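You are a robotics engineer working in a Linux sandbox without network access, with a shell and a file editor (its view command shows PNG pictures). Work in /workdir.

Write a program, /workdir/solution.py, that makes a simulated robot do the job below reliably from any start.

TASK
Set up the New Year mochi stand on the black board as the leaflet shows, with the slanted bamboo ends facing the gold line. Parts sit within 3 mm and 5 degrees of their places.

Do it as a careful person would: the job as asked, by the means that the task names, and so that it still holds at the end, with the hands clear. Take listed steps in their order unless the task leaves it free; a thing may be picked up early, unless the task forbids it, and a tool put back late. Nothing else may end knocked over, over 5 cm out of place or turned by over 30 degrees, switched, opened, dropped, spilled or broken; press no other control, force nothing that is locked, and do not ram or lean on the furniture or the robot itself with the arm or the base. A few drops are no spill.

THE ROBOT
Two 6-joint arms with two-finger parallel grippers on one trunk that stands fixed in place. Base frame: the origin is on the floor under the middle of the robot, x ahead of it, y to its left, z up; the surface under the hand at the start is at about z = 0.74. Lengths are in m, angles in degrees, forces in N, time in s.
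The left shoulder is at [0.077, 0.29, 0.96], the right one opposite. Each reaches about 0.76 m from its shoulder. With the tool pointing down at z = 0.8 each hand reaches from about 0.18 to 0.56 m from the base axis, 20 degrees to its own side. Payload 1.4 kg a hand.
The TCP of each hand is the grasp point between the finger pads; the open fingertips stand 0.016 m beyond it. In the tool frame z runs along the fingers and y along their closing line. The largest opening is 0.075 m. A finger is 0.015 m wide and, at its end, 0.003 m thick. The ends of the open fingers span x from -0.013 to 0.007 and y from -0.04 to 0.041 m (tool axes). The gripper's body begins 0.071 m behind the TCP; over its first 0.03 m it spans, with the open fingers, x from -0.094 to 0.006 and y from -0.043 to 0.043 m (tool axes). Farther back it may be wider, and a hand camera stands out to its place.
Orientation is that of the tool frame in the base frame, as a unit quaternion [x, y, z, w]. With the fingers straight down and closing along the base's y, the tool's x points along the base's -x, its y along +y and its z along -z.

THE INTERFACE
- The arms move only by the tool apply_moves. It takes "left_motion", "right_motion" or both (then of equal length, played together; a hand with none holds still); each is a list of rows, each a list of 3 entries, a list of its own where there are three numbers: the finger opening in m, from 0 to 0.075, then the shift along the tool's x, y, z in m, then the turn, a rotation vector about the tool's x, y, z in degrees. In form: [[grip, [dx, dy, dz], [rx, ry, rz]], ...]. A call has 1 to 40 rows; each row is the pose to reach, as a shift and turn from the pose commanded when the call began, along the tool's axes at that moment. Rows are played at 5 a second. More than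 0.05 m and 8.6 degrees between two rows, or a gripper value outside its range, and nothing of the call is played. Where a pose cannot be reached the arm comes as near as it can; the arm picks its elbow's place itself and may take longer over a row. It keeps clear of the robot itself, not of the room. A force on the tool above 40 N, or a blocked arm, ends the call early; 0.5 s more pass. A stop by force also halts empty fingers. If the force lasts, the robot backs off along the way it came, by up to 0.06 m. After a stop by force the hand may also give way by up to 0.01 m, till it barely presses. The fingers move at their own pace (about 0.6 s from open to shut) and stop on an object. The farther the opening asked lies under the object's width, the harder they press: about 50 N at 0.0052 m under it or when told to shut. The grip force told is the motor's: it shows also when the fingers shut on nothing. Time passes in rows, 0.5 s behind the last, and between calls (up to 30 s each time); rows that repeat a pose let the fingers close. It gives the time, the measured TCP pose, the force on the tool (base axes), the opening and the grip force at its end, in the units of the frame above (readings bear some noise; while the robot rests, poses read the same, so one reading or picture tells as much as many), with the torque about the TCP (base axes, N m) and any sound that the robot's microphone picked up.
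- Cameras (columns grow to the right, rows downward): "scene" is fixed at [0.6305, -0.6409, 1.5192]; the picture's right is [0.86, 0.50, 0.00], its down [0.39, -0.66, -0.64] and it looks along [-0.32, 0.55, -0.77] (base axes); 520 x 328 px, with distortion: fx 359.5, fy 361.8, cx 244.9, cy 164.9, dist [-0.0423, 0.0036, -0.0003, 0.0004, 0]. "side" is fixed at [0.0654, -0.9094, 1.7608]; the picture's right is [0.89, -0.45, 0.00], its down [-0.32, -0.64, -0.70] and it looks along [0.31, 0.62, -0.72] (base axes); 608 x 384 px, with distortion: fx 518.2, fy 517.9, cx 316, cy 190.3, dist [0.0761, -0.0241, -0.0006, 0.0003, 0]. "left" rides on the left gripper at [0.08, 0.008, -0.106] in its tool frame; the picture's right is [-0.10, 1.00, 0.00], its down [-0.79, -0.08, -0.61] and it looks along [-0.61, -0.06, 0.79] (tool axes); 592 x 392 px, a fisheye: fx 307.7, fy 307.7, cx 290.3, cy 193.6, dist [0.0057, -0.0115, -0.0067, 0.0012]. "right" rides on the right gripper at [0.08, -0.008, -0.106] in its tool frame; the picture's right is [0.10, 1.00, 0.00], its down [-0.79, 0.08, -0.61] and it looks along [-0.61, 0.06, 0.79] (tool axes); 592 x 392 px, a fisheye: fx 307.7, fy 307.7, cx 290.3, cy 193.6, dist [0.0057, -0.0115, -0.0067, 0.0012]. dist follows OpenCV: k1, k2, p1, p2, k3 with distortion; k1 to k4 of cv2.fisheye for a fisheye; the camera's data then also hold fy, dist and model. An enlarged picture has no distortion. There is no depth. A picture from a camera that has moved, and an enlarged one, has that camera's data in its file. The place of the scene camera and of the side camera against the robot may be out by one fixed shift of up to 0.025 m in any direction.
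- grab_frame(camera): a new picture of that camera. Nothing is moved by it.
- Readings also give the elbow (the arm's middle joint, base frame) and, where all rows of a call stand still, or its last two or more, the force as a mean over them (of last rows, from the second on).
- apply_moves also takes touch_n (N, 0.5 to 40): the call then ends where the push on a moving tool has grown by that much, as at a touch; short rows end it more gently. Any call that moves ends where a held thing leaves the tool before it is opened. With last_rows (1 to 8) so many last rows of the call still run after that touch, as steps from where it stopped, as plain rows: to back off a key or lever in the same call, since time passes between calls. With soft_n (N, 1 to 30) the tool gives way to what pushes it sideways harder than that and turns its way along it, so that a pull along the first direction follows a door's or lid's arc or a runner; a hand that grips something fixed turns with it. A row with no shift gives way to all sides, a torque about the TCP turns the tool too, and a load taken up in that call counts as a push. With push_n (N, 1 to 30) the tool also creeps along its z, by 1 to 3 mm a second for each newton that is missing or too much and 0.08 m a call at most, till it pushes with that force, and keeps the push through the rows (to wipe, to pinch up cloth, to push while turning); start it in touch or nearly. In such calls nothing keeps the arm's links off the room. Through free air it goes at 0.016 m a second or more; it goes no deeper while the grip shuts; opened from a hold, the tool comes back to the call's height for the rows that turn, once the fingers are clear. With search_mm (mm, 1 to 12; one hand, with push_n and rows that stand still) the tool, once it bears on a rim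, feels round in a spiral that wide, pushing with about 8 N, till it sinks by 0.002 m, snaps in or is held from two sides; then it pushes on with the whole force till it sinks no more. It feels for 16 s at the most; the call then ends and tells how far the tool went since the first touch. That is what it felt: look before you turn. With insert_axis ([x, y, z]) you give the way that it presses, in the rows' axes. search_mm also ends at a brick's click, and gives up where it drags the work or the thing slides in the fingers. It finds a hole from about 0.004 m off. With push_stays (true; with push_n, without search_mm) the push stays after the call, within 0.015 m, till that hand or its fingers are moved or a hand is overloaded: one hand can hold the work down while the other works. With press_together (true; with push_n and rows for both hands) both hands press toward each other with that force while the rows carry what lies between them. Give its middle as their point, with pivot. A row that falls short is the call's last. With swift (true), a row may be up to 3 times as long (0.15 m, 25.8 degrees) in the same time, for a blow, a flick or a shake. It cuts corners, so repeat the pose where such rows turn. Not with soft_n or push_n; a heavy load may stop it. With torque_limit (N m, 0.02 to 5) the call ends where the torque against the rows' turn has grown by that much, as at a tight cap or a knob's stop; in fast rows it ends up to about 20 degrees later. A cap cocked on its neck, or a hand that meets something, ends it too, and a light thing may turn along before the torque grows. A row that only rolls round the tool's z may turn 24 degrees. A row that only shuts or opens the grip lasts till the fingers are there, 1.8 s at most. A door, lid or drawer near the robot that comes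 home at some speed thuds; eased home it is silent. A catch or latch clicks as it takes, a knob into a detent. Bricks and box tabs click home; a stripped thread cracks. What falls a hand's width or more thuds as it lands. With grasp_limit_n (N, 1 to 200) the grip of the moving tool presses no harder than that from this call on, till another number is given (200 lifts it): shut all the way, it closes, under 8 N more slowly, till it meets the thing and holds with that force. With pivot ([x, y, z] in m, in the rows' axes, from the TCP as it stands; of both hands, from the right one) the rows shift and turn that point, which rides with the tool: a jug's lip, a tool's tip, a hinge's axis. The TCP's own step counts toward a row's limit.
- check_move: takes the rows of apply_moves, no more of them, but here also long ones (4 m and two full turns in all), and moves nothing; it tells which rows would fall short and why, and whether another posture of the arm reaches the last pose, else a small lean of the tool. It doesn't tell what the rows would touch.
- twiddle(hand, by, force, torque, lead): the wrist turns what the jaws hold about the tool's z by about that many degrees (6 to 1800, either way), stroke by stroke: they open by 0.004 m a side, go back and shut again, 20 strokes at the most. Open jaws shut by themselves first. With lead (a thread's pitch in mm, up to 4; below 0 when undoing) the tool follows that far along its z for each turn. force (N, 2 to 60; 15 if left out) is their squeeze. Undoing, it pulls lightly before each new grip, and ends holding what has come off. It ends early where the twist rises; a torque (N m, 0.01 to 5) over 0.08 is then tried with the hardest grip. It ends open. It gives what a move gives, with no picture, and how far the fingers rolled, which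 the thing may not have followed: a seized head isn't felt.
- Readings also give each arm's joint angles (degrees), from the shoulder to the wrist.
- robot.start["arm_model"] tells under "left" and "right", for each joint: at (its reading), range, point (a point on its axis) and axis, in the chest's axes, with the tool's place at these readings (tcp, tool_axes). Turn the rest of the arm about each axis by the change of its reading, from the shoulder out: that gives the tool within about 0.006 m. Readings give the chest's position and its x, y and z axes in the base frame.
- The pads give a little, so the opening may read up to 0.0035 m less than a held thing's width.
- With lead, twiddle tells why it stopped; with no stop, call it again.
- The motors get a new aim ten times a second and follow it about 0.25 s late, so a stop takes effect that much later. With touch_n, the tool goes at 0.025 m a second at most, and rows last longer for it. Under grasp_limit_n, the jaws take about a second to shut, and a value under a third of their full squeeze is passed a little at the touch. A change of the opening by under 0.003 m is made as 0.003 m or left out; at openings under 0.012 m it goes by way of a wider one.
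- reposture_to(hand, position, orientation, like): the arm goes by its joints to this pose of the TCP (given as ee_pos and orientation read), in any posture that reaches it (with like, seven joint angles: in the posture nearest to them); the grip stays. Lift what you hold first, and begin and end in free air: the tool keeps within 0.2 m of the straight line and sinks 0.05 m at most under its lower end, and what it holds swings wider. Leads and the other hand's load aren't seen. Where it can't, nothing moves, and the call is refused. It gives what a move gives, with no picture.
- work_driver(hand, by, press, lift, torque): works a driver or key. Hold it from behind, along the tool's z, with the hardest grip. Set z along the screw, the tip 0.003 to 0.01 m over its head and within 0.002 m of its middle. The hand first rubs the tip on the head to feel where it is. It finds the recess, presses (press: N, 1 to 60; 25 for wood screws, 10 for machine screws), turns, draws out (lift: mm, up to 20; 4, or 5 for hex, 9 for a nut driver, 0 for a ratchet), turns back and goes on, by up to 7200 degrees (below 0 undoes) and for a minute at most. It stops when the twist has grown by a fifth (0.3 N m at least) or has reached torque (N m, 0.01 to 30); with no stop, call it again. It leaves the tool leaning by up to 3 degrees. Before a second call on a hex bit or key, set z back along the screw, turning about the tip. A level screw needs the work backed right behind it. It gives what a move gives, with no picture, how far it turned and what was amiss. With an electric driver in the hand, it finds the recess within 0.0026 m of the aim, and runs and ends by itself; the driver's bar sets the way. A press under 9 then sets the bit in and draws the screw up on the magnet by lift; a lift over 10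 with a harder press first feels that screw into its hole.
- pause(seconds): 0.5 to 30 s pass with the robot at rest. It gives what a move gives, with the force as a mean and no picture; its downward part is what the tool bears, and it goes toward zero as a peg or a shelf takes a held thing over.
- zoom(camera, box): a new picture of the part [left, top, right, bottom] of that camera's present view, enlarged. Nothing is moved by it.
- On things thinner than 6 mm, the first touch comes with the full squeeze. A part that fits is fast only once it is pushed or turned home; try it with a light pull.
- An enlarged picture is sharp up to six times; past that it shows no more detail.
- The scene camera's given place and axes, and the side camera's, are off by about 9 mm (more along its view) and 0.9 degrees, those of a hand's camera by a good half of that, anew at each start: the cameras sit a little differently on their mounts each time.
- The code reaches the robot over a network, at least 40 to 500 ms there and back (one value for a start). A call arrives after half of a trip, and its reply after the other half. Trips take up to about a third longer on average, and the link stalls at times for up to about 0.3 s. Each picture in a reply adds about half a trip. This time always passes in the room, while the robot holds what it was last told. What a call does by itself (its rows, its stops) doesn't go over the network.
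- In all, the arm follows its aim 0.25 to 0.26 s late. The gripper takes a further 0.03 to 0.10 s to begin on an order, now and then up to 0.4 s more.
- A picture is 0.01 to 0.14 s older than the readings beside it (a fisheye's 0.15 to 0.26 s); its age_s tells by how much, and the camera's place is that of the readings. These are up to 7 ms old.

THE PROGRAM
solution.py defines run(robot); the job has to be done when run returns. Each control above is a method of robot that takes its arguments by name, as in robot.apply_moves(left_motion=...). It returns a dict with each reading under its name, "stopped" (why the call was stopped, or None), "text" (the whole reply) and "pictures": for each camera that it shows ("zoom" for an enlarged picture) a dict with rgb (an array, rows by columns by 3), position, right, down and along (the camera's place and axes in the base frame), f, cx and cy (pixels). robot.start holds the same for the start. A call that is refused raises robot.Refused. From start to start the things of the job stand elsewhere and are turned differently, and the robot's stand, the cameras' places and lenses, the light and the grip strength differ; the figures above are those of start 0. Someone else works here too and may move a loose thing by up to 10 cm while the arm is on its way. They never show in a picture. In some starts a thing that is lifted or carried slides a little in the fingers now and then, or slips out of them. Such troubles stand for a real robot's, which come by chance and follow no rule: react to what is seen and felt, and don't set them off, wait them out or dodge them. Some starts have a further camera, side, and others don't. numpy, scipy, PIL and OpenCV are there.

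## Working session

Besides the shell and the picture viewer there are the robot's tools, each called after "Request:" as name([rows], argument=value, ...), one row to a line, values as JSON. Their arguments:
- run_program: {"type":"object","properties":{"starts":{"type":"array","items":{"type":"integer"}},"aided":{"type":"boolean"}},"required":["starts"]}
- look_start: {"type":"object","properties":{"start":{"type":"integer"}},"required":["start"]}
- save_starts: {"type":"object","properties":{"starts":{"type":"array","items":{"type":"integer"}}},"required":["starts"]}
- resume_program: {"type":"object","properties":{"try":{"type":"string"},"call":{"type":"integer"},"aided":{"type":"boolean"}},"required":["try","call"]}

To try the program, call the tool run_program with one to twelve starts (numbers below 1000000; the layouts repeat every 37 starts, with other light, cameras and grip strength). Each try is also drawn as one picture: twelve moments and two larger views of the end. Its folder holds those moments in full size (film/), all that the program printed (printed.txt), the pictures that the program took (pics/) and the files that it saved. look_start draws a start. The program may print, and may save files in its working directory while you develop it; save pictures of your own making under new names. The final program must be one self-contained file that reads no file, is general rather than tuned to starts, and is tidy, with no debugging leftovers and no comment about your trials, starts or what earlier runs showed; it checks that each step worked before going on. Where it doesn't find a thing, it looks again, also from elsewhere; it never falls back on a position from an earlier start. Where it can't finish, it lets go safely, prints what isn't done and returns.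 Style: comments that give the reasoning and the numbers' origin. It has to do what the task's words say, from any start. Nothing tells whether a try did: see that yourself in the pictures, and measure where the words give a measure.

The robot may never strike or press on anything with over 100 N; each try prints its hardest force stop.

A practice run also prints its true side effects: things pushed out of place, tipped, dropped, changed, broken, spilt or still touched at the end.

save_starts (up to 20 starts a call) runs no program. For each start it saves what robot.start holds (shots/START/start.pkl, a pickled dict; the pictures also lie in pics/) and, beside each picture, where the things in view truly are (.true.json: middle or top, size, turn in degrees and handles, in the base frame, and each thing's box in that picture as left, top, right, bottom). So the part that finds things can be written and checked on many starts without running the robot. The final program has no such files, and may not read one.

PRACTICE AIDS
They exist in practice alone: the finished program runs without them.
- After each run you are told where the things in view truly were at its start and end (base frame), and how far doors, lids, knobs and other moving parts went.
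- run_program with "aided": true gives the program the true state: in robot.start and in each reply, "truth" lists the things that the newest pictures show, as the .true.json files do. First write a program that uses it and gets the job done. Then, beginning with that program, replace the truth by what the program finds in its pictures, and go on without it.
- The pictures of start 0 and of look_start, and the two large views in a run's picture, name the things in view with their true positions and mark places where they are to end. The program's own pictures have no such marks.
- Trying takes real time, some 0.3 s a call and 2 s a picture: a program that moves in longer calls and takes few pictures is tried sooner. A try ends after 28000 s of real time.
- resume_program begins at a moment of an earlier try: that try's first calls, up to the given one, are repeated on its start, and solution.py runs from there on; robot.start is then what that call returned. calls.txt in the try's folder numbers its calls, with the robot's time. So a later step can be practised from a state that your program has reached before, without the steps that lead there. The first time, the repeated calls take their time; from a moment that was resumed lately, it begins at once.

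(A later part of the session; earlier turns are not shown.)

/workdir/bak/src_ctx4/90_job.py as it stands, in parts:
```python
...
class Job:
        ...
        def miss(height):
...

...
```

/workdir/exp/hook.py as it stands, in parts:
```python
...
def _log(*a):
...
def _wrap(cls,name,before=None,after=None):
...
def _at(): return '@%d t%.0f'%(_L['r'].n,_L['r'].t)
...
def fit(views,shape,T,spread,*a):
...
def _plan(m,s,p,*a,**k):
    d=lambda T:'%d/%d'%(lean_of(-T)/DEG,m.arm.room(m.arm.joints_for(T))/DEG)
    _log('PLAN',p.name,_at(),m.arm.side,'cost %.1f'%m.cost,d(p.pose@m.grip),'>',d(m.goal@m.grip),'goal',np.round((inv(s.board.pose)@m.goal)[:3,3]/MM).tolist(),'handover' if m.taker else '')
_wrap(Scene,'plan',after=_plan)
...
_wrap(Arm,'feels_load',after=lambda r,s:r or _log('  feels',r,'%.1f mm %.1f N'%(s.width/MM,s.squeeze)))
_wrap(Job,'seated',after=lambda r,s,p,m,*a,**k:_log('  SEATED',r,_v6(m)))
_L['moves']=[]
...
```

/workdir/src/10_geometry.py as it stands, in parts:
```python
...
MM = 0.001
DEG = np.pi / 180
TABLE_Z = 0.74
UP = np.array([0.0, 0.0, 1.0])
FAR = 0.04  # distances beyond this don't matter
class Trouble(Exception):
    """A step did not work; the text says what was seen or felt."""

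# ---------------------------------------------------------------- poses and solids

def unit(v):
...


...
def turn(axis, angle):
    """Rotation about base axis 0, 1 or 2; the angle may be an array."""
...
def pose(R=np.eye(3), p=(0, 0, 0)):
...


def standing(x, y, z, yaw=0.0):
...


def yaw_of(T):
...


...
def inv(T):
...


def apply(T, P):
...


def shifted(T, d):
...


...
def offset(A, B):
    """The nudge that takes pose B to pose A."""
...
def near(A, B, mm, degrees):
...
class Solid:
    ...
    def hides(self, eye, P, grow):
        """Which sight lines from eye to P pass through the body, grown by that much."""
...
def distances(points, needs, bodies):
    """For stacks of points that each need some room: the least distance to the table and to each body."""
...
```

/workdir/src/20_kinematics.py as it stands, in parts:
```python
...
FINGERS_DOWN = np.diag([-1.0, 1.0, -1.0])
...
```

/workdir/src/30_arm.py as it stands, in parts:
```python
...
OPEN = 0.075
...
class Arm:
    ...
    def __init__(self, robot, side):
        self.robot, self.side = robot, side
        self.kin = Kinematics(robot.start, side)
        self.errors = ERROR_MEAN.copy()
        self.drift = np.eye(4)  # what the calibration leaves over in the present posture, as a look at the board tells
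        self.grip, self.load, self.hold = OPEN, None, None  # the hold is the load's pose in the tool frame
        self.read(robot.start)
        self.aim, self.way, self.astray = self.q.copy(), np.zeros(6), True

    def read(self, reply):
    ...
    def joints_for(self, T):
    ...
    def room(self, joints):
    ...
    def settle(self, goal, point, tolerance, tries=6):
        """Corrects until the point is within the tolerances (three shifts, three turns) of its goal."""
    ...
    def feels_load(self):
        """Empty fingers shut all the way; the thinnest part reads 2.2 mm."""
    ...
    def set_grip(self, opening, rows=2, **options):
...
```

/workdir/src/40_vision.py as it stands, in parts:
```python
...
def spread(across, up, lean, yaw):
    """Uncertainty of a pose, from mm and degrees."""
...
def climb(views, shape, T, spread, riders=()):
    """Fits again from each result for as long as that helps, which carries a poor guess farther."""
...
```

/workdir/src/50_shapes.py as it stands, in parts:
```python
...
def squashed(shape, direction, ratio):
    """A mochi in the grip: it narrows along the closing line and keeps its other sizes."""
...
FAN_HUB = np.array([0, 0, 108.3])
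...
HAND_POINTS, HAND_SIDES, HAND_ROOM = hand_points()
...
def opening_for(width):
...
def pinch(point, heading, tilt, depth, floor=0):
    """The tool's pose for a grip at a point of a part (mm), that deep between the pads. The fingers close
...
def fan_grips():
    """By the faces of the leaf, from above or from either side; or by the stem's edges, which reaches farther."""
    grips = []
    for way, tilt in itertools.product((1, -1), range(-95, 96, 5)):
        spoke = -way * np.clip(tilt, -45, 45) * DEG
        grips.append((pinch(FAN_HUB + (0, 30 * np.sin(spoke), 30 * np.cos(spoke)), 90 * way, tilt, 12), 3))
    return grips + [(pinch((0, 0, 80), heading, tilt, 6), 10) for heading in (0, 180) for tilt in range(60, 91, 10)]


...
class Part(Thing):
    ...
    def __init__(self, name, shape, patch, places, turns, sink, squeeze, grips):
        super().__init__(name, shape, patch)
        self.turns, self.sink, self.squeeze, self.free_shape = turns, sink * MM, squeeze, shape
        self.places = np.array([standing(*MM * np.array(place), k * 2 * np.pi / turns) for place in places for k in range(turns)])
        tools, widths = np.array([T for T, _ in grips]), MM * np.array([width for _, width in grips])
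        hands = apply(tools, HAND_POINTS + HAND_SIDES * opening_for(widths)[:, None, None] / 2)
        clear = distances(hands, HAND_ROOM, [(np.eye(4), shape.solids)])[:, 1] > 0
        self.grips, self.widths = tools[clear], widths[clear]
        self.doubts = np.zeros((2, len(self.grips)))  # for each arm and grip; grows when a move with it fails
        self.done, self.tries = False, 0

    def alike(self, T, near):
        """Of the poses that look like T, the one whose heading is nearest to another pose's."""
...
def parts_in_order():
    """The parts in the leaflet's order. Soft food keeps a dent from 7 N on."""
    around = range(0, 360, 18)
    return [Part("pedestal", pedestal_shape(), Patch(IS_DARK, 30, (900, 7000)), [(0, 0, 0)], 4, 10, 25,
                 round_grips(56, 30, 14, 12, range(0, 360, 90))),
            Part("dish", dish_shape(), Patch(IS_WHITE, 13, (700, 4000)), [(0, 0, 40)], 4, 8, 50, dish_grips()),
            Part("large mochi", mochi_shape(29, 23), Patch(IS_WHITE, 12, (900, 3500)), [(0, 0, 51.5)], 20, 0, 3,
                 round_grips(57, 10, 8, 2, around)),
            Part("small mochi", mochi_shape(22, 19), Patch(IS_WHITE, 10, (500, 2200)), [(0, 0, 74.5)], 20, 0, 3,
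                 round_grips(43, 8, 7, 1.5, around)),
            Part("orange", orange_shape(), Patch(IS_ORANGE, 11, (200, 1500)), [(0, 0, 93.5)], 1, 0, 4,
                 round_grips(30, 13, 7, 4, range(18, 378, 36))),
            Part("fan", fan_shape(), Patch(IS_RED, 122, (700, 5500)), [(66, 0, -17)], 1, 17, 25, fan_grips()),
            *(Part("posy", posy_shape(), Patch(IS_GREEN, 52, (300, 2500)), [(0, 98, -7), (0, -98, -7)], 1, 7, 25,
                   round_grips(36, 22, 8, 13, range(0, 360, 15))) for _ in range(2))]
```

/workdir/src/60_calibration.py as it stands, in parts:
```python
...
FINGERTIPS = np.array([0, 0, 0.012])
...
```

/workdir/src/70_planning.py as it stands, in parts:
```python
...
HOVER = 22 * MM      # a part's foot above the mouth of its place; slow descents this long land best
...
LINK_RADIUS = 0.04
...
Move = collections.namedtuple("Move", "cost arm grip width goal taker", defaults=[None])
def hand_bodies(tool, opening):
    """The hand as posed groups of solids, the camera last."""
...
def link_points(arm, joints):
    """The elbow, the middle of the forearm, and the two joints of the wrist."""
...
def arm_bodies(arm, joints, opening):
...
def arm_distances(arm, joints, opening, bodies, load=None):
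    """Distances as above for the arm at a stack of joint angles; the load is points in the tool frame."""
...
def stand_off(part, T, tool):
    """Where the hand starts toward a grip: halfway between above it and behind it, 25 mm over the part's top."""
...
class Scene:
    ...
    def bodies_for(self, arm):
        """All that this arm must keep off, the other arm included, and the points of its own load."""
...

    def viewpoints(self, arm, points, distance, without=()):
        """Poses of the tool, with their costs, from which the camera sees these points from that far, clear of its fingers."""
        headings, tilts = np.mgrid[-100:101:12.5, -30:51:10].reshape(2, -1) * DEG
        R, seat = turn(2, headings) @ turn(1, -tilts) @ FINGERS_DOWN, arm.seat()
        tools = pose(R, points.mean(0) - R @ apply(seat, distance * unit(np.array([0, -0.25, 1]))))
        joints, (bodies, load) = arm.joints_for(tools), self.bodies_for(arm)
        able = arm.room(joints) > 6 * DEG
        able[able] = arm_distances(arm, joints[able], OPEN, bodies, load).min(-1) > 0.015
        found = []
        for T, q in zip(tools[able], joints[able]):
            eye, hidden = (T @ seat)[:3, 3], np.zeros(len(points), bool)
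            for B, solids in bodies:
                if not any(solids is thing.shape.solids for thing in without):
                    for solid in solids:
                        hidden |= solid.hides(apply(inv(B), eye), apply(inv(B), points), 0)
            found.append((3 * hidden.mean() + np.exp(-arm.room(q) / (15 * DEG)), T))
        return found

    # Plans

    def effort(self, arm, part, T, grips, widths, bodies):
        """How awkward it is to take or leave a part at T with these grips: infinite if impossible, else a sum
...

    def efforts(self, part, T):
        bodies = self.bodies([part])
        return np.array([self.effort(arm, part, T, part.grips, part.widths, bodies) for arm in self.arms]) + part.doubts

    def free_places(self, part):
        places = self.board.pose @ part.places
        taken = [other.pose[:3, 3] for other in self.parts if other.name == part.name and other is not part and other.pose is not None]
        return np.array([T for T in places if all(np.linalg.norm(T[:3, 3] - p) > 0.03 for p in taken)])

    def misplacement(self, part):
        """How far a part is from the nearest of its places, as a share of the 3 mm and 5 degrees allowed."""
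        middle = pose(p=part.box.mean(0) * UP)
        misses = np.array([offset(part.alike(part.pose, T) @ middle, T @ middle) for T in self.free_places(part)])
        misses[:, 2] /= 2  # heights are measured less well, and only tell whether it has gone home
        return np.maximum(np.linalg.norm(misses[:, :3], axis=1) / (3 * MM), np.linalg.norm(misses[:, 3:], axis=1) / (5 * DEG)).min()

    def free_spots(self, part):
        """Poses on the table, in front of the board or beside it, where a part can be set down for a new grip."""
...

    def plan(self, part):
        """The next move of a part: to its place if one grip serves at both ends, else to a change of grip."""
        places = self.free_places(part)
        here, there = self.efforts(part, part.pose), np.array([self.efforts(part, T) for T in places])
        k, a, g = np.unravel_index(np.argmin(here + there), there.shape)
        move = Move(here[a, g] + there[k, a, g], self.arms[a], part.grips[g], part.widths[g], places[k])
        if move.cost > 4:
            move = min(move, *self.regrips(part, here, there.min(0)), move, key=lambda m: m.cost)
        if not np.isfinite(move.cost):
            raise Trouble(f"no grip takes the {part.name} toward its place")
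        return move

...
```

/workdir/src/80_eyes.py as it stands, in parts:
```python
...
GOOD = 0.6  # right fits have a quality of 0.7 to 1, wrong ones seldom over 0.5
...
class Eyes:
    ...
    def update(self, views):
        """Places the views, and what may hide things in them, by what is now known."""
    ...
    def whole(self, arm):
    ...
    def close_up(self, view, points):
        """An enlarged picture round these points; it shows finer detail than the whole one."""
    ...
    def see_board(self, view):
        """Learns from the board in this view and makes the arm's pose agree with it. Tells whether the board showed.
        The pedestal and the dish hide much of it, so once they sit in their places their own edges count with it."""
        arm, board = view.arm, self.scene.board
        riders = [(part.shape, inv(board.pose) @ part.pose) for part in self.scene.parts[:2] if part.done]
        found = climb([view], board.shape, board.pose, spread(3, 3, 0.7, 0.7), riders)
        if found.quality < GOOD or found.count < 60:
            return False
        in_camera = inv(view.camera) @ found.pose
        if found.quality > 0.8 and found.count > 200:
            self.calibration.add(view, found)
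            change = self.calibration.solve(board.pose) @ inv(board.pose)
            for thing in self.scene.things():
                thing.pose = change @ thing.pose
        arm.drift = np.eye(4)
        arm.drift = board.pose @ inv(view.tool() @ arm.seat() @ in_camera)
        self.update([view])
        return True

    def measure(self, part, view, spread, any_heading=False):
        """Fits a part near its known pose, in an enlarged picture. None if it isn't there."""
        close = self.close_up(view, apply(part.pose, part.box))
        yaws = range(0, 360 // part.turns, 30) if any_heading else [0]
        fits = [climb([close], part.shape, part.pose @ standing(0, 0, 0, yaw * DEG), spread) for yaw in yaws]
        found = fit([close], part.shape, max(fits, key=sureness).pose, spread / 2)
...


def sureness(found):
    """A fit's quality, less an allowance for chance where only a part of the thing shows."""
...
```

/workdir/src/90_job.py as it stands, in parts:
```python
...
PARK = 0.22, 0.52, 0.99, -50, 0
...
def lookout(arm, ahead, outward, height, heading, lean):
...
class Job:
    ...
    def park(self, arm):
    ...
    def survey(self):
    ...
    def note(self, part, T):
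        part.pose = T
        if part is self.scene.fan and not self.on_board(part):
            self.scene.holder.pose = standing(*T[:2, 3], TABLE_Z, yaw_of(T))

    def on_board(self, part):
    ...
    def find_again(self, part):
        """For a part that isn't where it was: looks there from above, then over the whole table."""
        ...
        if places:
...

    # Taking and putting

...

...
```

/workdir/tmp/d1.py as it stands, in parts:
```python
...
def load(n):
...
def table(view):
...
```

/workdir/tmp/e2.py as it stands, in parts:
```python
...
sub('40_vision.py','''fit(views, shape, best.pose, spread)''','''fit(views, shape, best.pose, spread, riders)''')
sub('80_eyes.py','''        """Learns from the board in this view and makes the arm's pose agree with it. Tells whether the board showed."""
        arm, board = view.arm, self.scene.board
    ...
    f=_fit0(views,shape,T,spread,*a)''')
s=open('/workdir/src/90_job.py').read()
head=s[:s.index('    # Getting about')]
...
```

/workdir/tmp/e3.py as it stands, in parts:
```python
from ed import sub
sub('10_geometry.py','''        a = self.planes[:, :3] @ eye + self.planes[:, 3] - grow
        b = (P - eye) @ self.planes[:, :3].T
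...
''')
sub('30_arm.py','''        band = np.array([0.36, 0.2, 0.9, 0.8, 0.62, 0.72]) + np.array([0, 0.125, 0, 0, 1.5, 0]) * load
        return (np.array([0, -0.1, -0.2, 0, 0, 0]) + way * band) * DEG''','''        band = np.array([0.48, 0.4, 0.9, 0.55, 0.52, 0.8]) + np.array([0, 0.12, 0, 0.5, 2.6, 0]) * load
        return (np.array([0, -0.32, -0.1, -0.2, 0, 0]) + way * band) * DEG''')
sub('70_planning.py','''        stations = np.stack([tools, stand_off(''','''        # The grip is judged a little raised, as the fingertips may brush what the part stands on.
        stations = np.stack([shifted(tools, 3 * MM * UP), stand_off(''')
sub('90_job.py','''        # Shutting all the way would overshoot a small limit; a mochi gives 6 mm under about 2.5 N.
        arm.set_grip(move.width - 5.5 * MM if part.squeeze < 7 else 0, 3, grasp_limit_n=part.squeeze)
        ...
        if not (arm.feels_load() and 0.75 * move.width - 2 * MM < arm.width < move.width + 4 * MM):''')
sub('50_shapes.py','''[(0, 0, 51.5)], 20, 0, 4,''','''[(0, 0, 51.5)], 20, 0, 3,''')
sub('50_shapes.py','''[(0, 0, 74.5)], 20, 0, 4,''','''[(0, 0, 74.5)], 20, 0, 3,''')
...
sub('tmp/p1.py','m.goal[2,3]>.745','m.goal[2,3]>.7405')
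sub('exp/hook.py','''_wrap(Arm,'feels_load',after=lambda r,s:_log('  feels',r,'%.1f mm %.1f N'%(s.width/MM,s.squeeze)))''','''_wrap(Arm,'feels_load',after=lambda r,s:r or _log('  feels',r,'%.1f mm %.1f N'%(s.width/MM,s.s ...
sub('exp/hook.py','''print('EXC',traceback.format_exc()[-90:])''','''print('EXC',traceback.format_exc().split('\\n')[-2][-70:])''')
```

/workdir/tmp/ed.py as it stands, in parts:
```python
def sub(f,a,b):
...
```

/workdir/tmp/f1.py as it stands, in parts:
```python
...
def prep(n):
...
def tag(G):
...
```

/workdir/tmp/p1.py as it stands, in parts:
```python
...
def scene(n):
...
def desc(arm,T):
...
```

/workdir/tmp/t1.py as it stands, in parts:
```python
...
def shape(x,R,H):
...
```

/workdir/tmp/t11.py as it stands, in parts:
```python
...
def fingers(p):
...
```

```bash
cd /workdir && cat > tmp/e4.py <<'EOF'
from ed import sub
sub('50_shapes.py','''    """By the faces of the leaf, from above or from either side; or by the stem's edges, which reaches farther."""
    grips = []
    for way, tilt in itertools.product((1, -1), range(-95, 96, 5)):
        spoke = -way * np.clip(tilt, -45, 45) * DEG
        grips.append((pinch(FAN_HUB + (0, 30 * np.sin(spoke), 30 * np.cos(spoke)), 90 * way, tilt, 12), 3))
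    return grips + [(pinch((0, 0, 80), heading, tilt, 6), 10) for heading in (0, 180) for tilt in range(60, 91, 10)]
''','''    """By the faces of the leaf, from above or from either side; by a corner of it, which leaves room for
    the other hand; or by the stem's edges, which reaches farther."""
    grips = []
    for way, tilt in itertools.product((1, -1), range(-95, 96, 5)):
        for radius, spoke, depth in [(30, np.clip(tilt, -45, 45), 12)] + [(39, 51 * np.sign(tilt), 10)] * (abs(tilt) >= 35):
            grips.append((pinch(FAN_HUB + turn(0, way * spoke * DEG) @ (0, 0, radius), 90 * way, tilt, depth), 3))
    return grips + [(pinch((0, 0, z), heading, tilt, 6), 10) for heading in (0, 180) for z, tilt in ((72, 60), (72, 70), (80, 75))]
''')
sub('50_shapes.py','1, 17, 25, fan_grips()','1, 17, 50, fan_grips()')
s=open('/workdir/src/70_planning.py').read()
a=s.index('    def viewpoints'); b=s.index('    # Plans')
s=s[:a]+'''    def viewpoints(self, arm, points, distance, without=()):
        """Poses of the tool from which the camera sees these points from that far, clear of its fingers.
        Each has a cost that grows with what is hidden, and as the arm nears a joint's end or a thing."""
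        headings, tilts = np.mgrid[-100:101:12.5, -30:51:10].reshape(2, -1) * DEG
        R, seat = turn(2, headings) @ turn(1, -tilts) @ FINGERS_DOWN, arm.seat()
        tools = pose(R, points.mean(0) - R @ apply(seat, distance * unit(np.array([0, -0.25, 1]))))
        joints, (bodies, _) = arm.joints_for(tools), self.bodies_for(arm)
        able = arm.room(joints) > 6 * DEG
        gaps = arm_distances(arm, joints[able], OPEN, bodies).min(-1) if able.any() else []
        found = []
        for T, q, gap in zip(tools[able], joints[able], gaps):
            if gap > 0.015:
                eye, hidden = (T @ seat)[:3, 3], np.zeros(len(points), bool)
                for B, solids in bodies:
                    if not any(solids is thing.shape.solids for thing in without):
                        for solid in solids:
                            hidden |= solid.hides(apply(inv(B), eye), apply(inv(B), points), 0)
                found.append((3 * hidden.mean() + np.exp(-arm.room(q) / (15 * DEG)) + 40 * (FAR - gap), T))
        return found

'''+s[b:]
a=s.index('    def efforts'); b=s.index('    def free_places')
s=s[:a]+'''    def efforts(self, part, poses, grips, widths):
        """The efforts by pose, arm and grip."""
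        bodies = self.bodies([part])
        return np.array([[self.effort(arm, part, T, grips, widths, bodies) for arm in self.arms] for T in poses])

'''+s[b:]
a=s.index('    def plan(')
s=s[:a]+'''    def holder_of(self, part):
        return next((arm for arm in self.arms if arm.load is part), None)

    def plan(self, part, direct=True):
        """The next move of a part: to its place if one grip serves at both ends, else to a change of grip."""
        places, holder = self.free_places(part), self.holder_of(part)
        if holder:
            grips, widths = inv(holder.hold)[None], np.array([holder.span])
            here = np.array([[0 if arm is holder else np.inf] for arm in self.arms])
        else:
            grips, widths = part.grips, part.widths
            here = self.efforts(part, [part.pose], grips, widths)[0] + part.doubts
        there = self.efforts(part, places, grips, widths)
        k, a, g = np.unravel_index(np.argmin(here + there), there.shape)
        move = Move(here[a, g] + there[k, a, g] if direct else np.inf, self.arms[a], grips[g], widths[g], places[k])
        if move.cost > 4:
            there = (self.efforts(part, places, part.grips, part.widths) if holder else there).min(0) + part.doubts
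            firsts, seconds = self.easiest(here, grips, widths), self.easiest(there, part.grips, part.widths)
            change = self.hand_overs if part is self.fan else self.relays
            move = min([move, *change(part, firsts, seconds)], key=lambda m: m.cost)
        if not np.isfinite(move.cost):
            raise Trouble(f"no grip takes the {part.name} toward its place")
        return move

    def easiest(self, costs, grips, widths):
        return [Move(costs[a, g], self.arms[a], grips[g], widths[g], None)
                for a in (0, 1) for g in np.argsort(costs[a])[:12] if np.isfinite(costs[a, g])]

    def costs_at(self, part, moves, spots, bodies=None):
        return np.array([move.cost + self.effort(move.arm, part, spots, move.grip, move.width, bodies) for move in moves])

    def relays(self, part, firsts, seconds):
        """The best move to a spot on the table where one of the first grips can give way to one of the second."""
        spots = self.free_spots(part)
        if not (firsts and seconds and len(spots)):
            return []
        # Clearance is slow to work out, so that is done for a sample of the spots that the joints allow.
        rough = self.costs_at(part, firsts, spots).min(0) + self.costs_at(part, seconds, spots).min(0)
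        order = np.argsort(rough)[:np.isfinite(rough).sum() + 1]
        spots = spots[order[np.unique((np.linspace(0, 0.7, 60) ** 2 * len(order)).astype(int))]]
        bodies = self.bodies([part])
        total = self.costs_at(part, firsts, spots, bodies) + self.costs_at(part, seconds, spots, bodies).min(0)
        i, k = np.unravel_index(np.argmin(total), total.shape)
        return [firsts[i]._replace(cost=total[i, k] + 1, goal=spots[k])]

    def hand_overs(self, part, firsts, seconds):
        """The fan can't stand by itself, so it goes from hand to hand in the air, low over the table."""
        spots = np.array([standing(x, y, z, yaw * DEG) for x in np.arange(0.36, 0.49, 0.04) for y in np.arange(-0.24, 0.25, 0.06)
                          for z in (0.78, 0.82, 0.86) for yaw in range(-60, 61, 15)])
        bodies = self.bodies([part])
        spots = spots[distances(apply(spots, part.points), 0, bodies).min(1) > 0.035]
        pairs = [(giver, taker, min(self.passing(part, giver, taker), self.passing(part, taker, giver)))
                 for giver in firsts for taker in seconds if giver.arm is not taker.arm]
        pairs = [(giver._replace(cost=giver.cost + 1 + 4 * np.exp(-gap / (5 * MM))), taker) for giver, taker, gap in pairs if gap > 2 * MM]
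        moves = []
        for giver, taker in sorted(pairs, key=lambda pair: pair[0].cost + pair[1].cost)[:12]:
            rough = self.costs_at(part, [giver, taker], spots).sum(0)
            best = spots[np.argsort(rough + 4 * spots[:, 2, 3])[:40]]
            total = self.costs_at(part, [giver, taker], best, bodies).sum(0) + 4 * (best[:, 2, 3] - 0.78)
            for k in np.argsort(total)[:np.isfinite(total).sum()]:
                joints = [move.arm.joints_for(best[k] @ move.grip) for move in (giver, taker)]
                links = distances(link_points(taker.arm, joints[1]), LINK_RADIUS, arm_bodies(giver.arm, joints[0], giver.width))
                if links[1:].min() > 0.03:
                    moves.append(giver._replace(cost=total[k], goal=best[k], taker=taker))
                    break
        return moves

    @staticmethod
    def passing(part, moving, still):
        """The clearance between an open hand on its way to or from a part and the hand that holds it."""
        away = (stand_off(part, np.eye(4), moving.grip) - moving.grip)[:3, 3]
        tools = np.array([shifted(moving.grip, share * away) for share in (0, 0.15, 0.4)])
        hand = apply(tools, HAND_POINTS + HAND_SIDES * opening_for(moving.width) / 2)
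        return distances(hand, HAND_ROOM / 2, hand_bodies(still.grip, still.width))[:, 1:].min()
'''
open('/workdir/src/70_planning.py','w').write(s)
sub('30_arm.py','''        self.grip, self.load, self.hold = OPEN, None, None  # the hold is the load's pose in the tool frame
''','''        self.grip = OPEN
        self.load, self.hold, self.span = None, None, None  # a held part, its pose in the tool frame, its width there
''')
s=open('/workdir/src/80_eyes.py').read()
a=s.index('    def measure('); b=s.index('def sureness')
s=s[:a]+'''    def measure(self, part, views, spread, guesses=None):
        """Fits a part near its known pose, or the best of some guesses, in enlarged pictures. None if it isn't there."""
        guesses = [part.pose] if guesses is None else guesses
        closes = [self.close_up(view, np.vstack([apply(T, part.box) for T in guesses])) for view in views]
        fits = [climb(closes, part.shape, T, spread) for T in guesses]
        found = fit(closes, part.shape, max(fits, key=sureness).pose, spread / 2)
        return part.alike(found.pose, part.pose) if found.quality > GOOD - 0.1 else None


'''+s[b:]
open('/workdir/src/80_eyes.py','w').write(s)

s=open('/workdir/src/90_job.py').read()
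s=s[:s.index('    # Taking and putting')]+'''    def watch(self, arm, fan):
        """Brings a free hand's camera before the fan's face. A hand that pinches the leaf sees it only edge-on."""
        points = apply(fan.pose, MM * np.array([(0, 0, z) for z in range(-20, 161, 20)] + [(0, 40, 132), (0, -40, 132)]))
        places = [(cost - 3 * abs(unit(points.mean(0) - (T @ arm.seat())[:3, 3]) @ fan.pose[:3, 0]), T)
                  for distance in (0.23, 0.3) for cost, T in self.scene.viewpoints(arm, points, distance, [fan])]
        arm.grip = OPEN
        self.go_to_best(arm, places)

    def go_to_best(self, arm, places):
        for _, T in sorted(places, key=lambda place: place[0])[:10]:
            if self.scene.way(arm, arm.joints_for(T)) is not None:
                return self.go(arm, T)
        raise Trouble(f"the {arm.side} hand can't get to a place to look from")

    def look(self, arms, part, spread, guesses=None):
        """Measures a part from where these hands are; near the board, against the board."""
        views = [self.eyes.whole(arm) for arm in arms]
        if self.on_board(part):
            for view in views:
                self.eyes.see_board(view)
        return self.eyes.measure(part, views, spread, None if guesses is None else guesses(part.pose))

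    def see_load(self, arm, watchers):
        """Measures how a hand holds its load, which may have slid down by some 16 mm and tipped in the fingers."""
        part, soft = arm.load, not arm.load.sink
        seen = self.look(watchers, part, spread(2, 3, 1 if part.turns > 4 else 3, 3),
                         lambda T: [shifted(T, -drop * MM * UP) for drop in (0, 8, 16)])
        if seen is None or not arm.feels_load():
            raise Trouble(f"the {part.name} isn't in the hand as it should be")
        if soft:
            # A round outline tells its direction well but not its distance; that follows from its sliding only downward.
            middle, expected = apply(seen, part.middle), apply(part.pose, part.middle)
            sight = middle - (arm.tool() @ arm.seat())[:3, 3]
            seen = shifted(seen, sight * ((expected - middle)[:2] @ sight[:2]) / (sight[:2] @ sight[:2]))
        self.note(part, seen)

    # Taking

    def close_in(self, part, move, trusting=False):
        """Brings an open hand round a part, with a look before and after. Tells whether the part was as expected."""
        arm, planned = move.arm, part.pose
        arm.grip = opening_for(move.width)
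        self.go(arm, stand_off(part, part.pose, part.pose @ move.grip))
        # From afar, the heading of a posy or of the orange is easily mistaken.
        yaws = range(0, 360, 30) if part.turns == 1 and part is not self.scene.fan else [0]
        seen = self.look([arm], part, spread(3, 2, 0.7, 10), lambda T: [T @ standing(0, 0, 0, yaw * DEG) for yaw in yaws])
        if seen is None:
            raise Lost(part, "isn't where it was")
        self.note(part, seen)
        if not near(seen, planned, 8, 8):
            return False
        self.move(arm, arm.approach, part.pose @ move.grip)
        seen = self.look([arm], part, spread(1.5, 1.5, 0.7, 2))
        if seen is not None and near(seen, part.pose, 5, 8):
            self.note(part, seen)
        elif not trusting:
            self.move(arm, arm.line, stand_off(part, part.pose, arm.tool()), 0.05)
            return False
        return True

    def grasp(self, part, move):
        arm = move.arm
        arm.settle(part.pose @ move.grip, FINGERTIPS, np.array([2 * MM, 2 * MM, 1.7 * MM, 4 * DEG, 4 * DEG, 4 * DEG]), 3)
        if part.squeeze < 7:  # from close by, the fingers meet soft food more slowly
            arm.set_grip(move.width + 4 * MM, grasp_limit_n=part.squeeze)
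        arm.set_grip(0, 3, grasp_limit_n=part.squeeze)
        if not (arm.feels_load() and 0.75 * move.width - 2 * MM < arm.width < move.width + 4 * MM):
            raise Trouble(f"the fingers closed to {arm.width / MM:.0f} mm on the {part.name}")
        if "mochi" in part.name:
            part.shape = squashed(part.shape, move.grip[:3, 1], (arm.width + 2 * MM) / np.ptp(part.box[:, 0]))
        # The fingers centre the part between them.
        hold = inv(arm.tool()) @ part.pose
        arm.load, arm.hold, arm.span = part, shifted(hold, (0, -(hold @ move.grip)[1, 3], 0)), move.width
        part.done = False

    def take(self, part):
        """Lifts a part; returns the move planned for it."""
        for attempt in range(5):
            move = self.scene.plan(part)
            self.park(self.scene.other(move.arm))
            if self.close_in(part, move, trusting=attempt >= 2):  # from the grip, the hand may hide too much of it
                self.grasp(part, move)
                self.move(move.arm, move.arm.line, shifted(move.arm.tool(), (0.045 if part is self.scene.fan else 0.03) * UP), 0.04)
                return move
        raise Trouble(f"the {part.name} is seen somewhere else each time")

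    # Putting

    def deliver(self, part, move):
        """Carries a held part to the move's goal and leaves it there. One that has slid may need a new plan."""
        for _ in range(5):
            arm, other = move.arm, self.scene.other(move.arm)
            sink = part.sink if move.goal[2, 3] > TABLE_Z + MM and not move.taker else 0
            self.go(arm, shifted(move.goal, (0 if move.taker else sink + HOVER) * UP) @ inv(arm.hold))
            watchers = [arm]
            if part is self.scene.fan:
                self.watch(other, part)
                watchers = [other] if move.taker else [arm, other]
            self.see_load(arm, watchers)
            if not near(inv(arm.hold), move.grip, 7, 6):
                move = self.scene.plan(part)
            elif move.taker:
                self.hand_over(part, move)
                move = self.scene.plan(part)
            else:
                return self.put(part, move, sink, watchers)
            if part is self.scene.fan:
                self.park(self.scene.other(move.arm))
        raise Trouble(f"the {part.name} doesn't get to its place")

    def hand_over(self, part, move):
        giver = move.arm
        if not any(self.close_in(part, move.taker, trusting) for trusting in (False, True)):
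            raise Trouble(f"the other hand doesn't get to the {part.name}")
        self.grasp(part, move.taker)
        self.release(giver)

    def put(self, part, move, sink, watchers):
        arm, board = move.arm, self.scene.board
        place = inv(board.pose) @ move.goal
        tolerance = np.array([0.7 * MM, 0.7 * MM, (3 if sink else 1.5) * MM, 2 * DEG, 2 * DEG, 2 * DEG])
        if not self.on_board(part):
            tolerance[:2] = 5 * MM

        def goal(height):
            return shifted(board.pose @ place, height * UP)

        def tool(height):
            return goal(height) @ inv(arm.hold)

        for _ in range(4):
            for _ in range(2):
                if not near(arm.tool(), tool(sink + HOVER), 5, 4):
                    self.move(arm, arm.line, tool(sink + HOVER), 0.03)
                    self.see_load(arm, watchers)
            # Each further move scatters by a millimetre, so what needs no pushing in is let go just over its place.
            self.move(arm, arm.approach, tool(sink + (5 if sink else 3) * MM))
            arm.settle(tool(sink + (4 if sink else 1.5) * MM), arm.hold[:3, 3], tolerance, 4)
            if sink:
                self.move(arm, arm.line, tool(-4 * MM), 0.01)
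                self.see_load(arm, watchers)
            if self.seated(part, offset(arm.tool() @ arm.hold, goal(0)), sink, tolerance):
                break
            self.move(arm, arm.line, tool(sink + HOVER), 0.03)
            self.see_load(arm, watchers)
        else:
            raise Trouble(f"the {part.name} won't go into its place")
        self.release(arm, goal(0))
        seen = self.look(watchers, part, spread(2, 1.5, 1.5, 3))
        if seen is None:
            raise Lost(part, "isn't where it was let go")
        part.pose = seen
        if self.on_board(part):
            part.tries += 1
            part.done = self.scene.misplacement(part) < (0.7 if part.tries < 4 else 1)

    def seated(self, part, miss, sink, tolerance):
        if sink:
            return miss[2] < sink - 3 * MM
        return np.all(np.abs(miss - [0, 0, 1.5 * MM, 0, 0, 0]) < 2 * tolerance)

    def release(self, arm, T=None):
        part, arm.load = arm.load, None
        part.pose, part.shape = part.pose if T is None else T, part.free_shape
        arm.set_grip(opening_for(arm.span))
        self.move(arm, arm.line, stand_off(part, part.pose, arm.tool()), 0.05)

    def work(self):
        self.survey()
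        for part in self.scene.parts:
            for _ in range(6):
                try:
                    if not part.done:
                        self.deliver(part, self.take(part))
                except Lost as lost:
                    self.find_again(lost.part)
        for arm in self.arms:
            self.park(arm)


def run(robot):
    Job(robot).work()
'''
open('/workdir/src/90_job.py','w').write(s)
sub('90_job.py','''        part.pose = T
        if part is self.scene.fan and not self.on_board(part):
''','''        part.pose, holder = T, self.scene.holder_of(part)
        if holder:
            holder.hold = inv(holder.tool()) @ T
        elif part is self.scene.fan and not self.on_board(part):
''')
sub('10_geometry.py','''# ---------------------------------------------------------------- poses''','''class Lost(Trouble):
    def __init__(self, part, how):
        super().__init__(f"the {part.name} {how}")
        self.part = part


# ---------------------------------------------------------------- poses''')
sub('50_shapes.py','''        self.done, self.tries = False, 0
''','''        self.middle = self.box.mean(0) * UP
        self.done, self.tries = False, 0
''')
sub('70_planning.py','middle = pose(p=part.box.mean(0) * UP)','middle = pose(p=part.middle)')
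sub('80_eyes.py','''        self.update([view])
        return True''','''        self.update([view])
        return True''')
sub('exp/hook.py','''_wrap(Job,'seated',''','''_wrap(Job,'watch',after=lambda r,s,a,p:_log('  watch',_at(),a.side,'face %.2f'%abs(unit(apply(p.pose,p.middle)-(a.tool()@a.seat())[:3,3])@p.pose[:3,0])))
_wrap(Job,'seated',''')
sub('exp/hook.py','''d(p.pose@m.grip),'>',''','''d(p.pose@m.grip),'held' if s.holder_of(p) else '','>',''')
EOF
cd tmp && python3 e4.py && cat > f3.py <<'EOF'
from f1 import *
for n in map(int,sys.argv[1:]):
    sc=prep(n); p=sc.fan; t0=time.time()
    try: m=sc.plan(p)
    except Trouble as e: print(n,'FAIL'); continue
    out=[n,'%.0fs'%(time.time()-t0),m.arm.side[0],tag(m.grip),'%.1f'%m.cost]
    a=m.arm
    if m.taker:
        t=m.taker; out+=['at %.2f %.2f %.2f %d'%(*m.goal[:3,3],yaw_of(m.goal)/DEG),desc(m.arm,m.goal@m.grip),t.arm.side[0],tag(t.grip),desc(t.arm,m.goal@t.grip),'gap %.0f'%(min(sc.passing(p,m,t),sc.passing(p,t,m))/MM)]
    job=Job.__new__(Job); job.scene=sc; job.arms=sc.arms
    def go(arm,T): arm.q=arm.aim=arm.joints_for(T); out.append('| watch %s face %.2f'%(desc(arm,T),abs(unit(apply(p.pose,p.middle)-(T@arm.seat())[:3,3])@p.pose[:3,0])))
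    job.go=go
    for mv,G in ([(m,m.goal),(m.taker,None)] if m.taker else [(m,None)]):
        G=shifted(sc.free_places(p)[0],.039*UP) if G is None else G
        for a in sc.arms: a.q=a.aim=a.joints_for(lookout(a,*PARK))
        a=mv.arm; a.q=a.aim=a.joints_for(G@mv.grip); a.grip=mv.width; p.pose=G
        try: job.watch(sc.other(a),p)
        except Trouble as e: out.append(e)
    print(*out,flush=True)
EOF
(python3 f3.py 0 1 2 3 4 5 6 7 8 9 > pa.txt & python3 f3.py 10 11 12 13 14 15 16 17 18 19 > pb.txt; wait); cat pa.txt pb.txt
```

```text
0 0s r F+35a 0.3 | watch 40°/46 face 0.87
1 1s r S+70 2.8 at 0.44 0.18 0.82 14 70°/45 l F-55b 54°/22 gap 13 | watch 40°/40 face 0.51 | watch 40°/50 face 0.87
2 1s r S+70 2.9 at 0.48 0.12 0.78 45 70°/48 l F-65a 65°/37 gap 10 | watch 50°/24 face 0.68 | watch 40°/58 face 0.87
3 0s r F+45b 0.3 | watch 40°/55 face 0.87
4 0s l F-80a 1.3 | watch 40°/57 face 0.87
5 0s r S+70 4.2 at 0.44 -0.24 0.78 45 70°/26 l F-85a 85°/36 gap 11 | watch 50°/22 face 0.81 | watch 50°/41 face 0.89
6 1s r S+70 2.8 at 0.40 0.24 0.78 29 70°/55 l F-55b 54°/17 gap 13 | watch 40°/36 face 0.48 | watch 40°/50 face 0.87
7 0s r F+45b 0.3 | watch 40°/51 face 0.87
8 0s r F+30a 0.4 | watch 40°/46 face 0.87
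9 0s r F+35a 0.5 | watch 40°/51 face 0.87
10 0s r F+45a 0.7 | watch 40°/51 face 0.87
11 1s r S+70 2.8 at 0.44 0.18 0.78 29 70°/57 l F-60a 59°/37 gap 11 | watch 40°/39 face 0.48 | watch 40°/54 face 0.87
12 1s r S+70 2.8 at 0.44 0.18 0.82 14 70°/45 l F-55b 54°/22 gap 13 | watch 40°/40 face 0.51 | watch 40°/50 face 0.87
13 1s r S+60 3.9 at 0.48 0.18 0.78 45 59°/62 l F-65a 65°/37 gap 4 | watch 50°/12 face 0.68 | watch 40°/58 face 0.87
14 0s r F+45b 0.4 | watch 40°/51 face 0.87
15 1s r F+35a 3.0 at 0.36 -0.12 0.78 0 35°/23 l F-85a 85°/26 gap 36 | watch 40°/65 face 0.69 | watch 50°/41 face 0.89
16 0s r F+40b 0.4 | watch 40°/51 face 0.87
17 1s r S+70 2.8 at 0.44 0.18 0.78 29 70°/57 l F-60a 59°/37 gap 11 | watch 40°/39 face 0.48 | watch 40°/54 face 0.87
18 0s r F+65b 0.6 | watch 40°/55 face 0.87
19 0s l F-65a 0.9 | watch 40°/45 face 0.87
```

```bash
cd /workdir; ls; wc -l src/*.py exp/hook.py; ls tmp | head -100
```

```text
bak
build.py
dev.py
exp
mont.py
pics
plot.py
runs
shots
solution.py
src
start0
tmp
tune.py
  176 src/10_geometry.py
   75 src/20_kinematics.py
  188 src/30_arm.py
  256 src/40_vision.py
  231 src/50_shapes.py
   44 src/60_calibration.py
  260 src/70_planning.py
  141 src/80_eyes.py
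  285 src/90_job.py
   79 exp/hook.py
 1735 total
X.pkl
a.png
a.txt
b.png
b.txt
bfit.py
cal.pkl
cal1.pkl
cal1.py
cal11.pkl
cal13.pkl
cal14.pkl
cal16.pkl
cal19.pkl
cal2.py
cal3.pkl
cal3.py
cal4.pkl
cal5.pkl
cal6.pkl
cal7.pkl
cal8.pkl
d1.py
d2.py
d3.py
d4.py
d5.py
d6.py
e1.py
e2.py
e3.py
e4.py
ed.py
err2.pkl
f1.py
f2.py
f3.py
fr.py
g.py
g1.py
lay.py
m1.py
m2.py
m3.py
m4.py
o1
o2
p1.py
p2.py
p3.py
p4.py
pa.txt
parts.py
pb.txt
r.py
rv.py
s.png
s1.png
s7.png
shapes0.py
show.py
sumr.py
t1.py
t10.py
t11.py
t2.py
t3.py
t4.py
t5.py
t6.py
t7.py
t8.py
t9.py
v1.py
v2.py
ws.py
```

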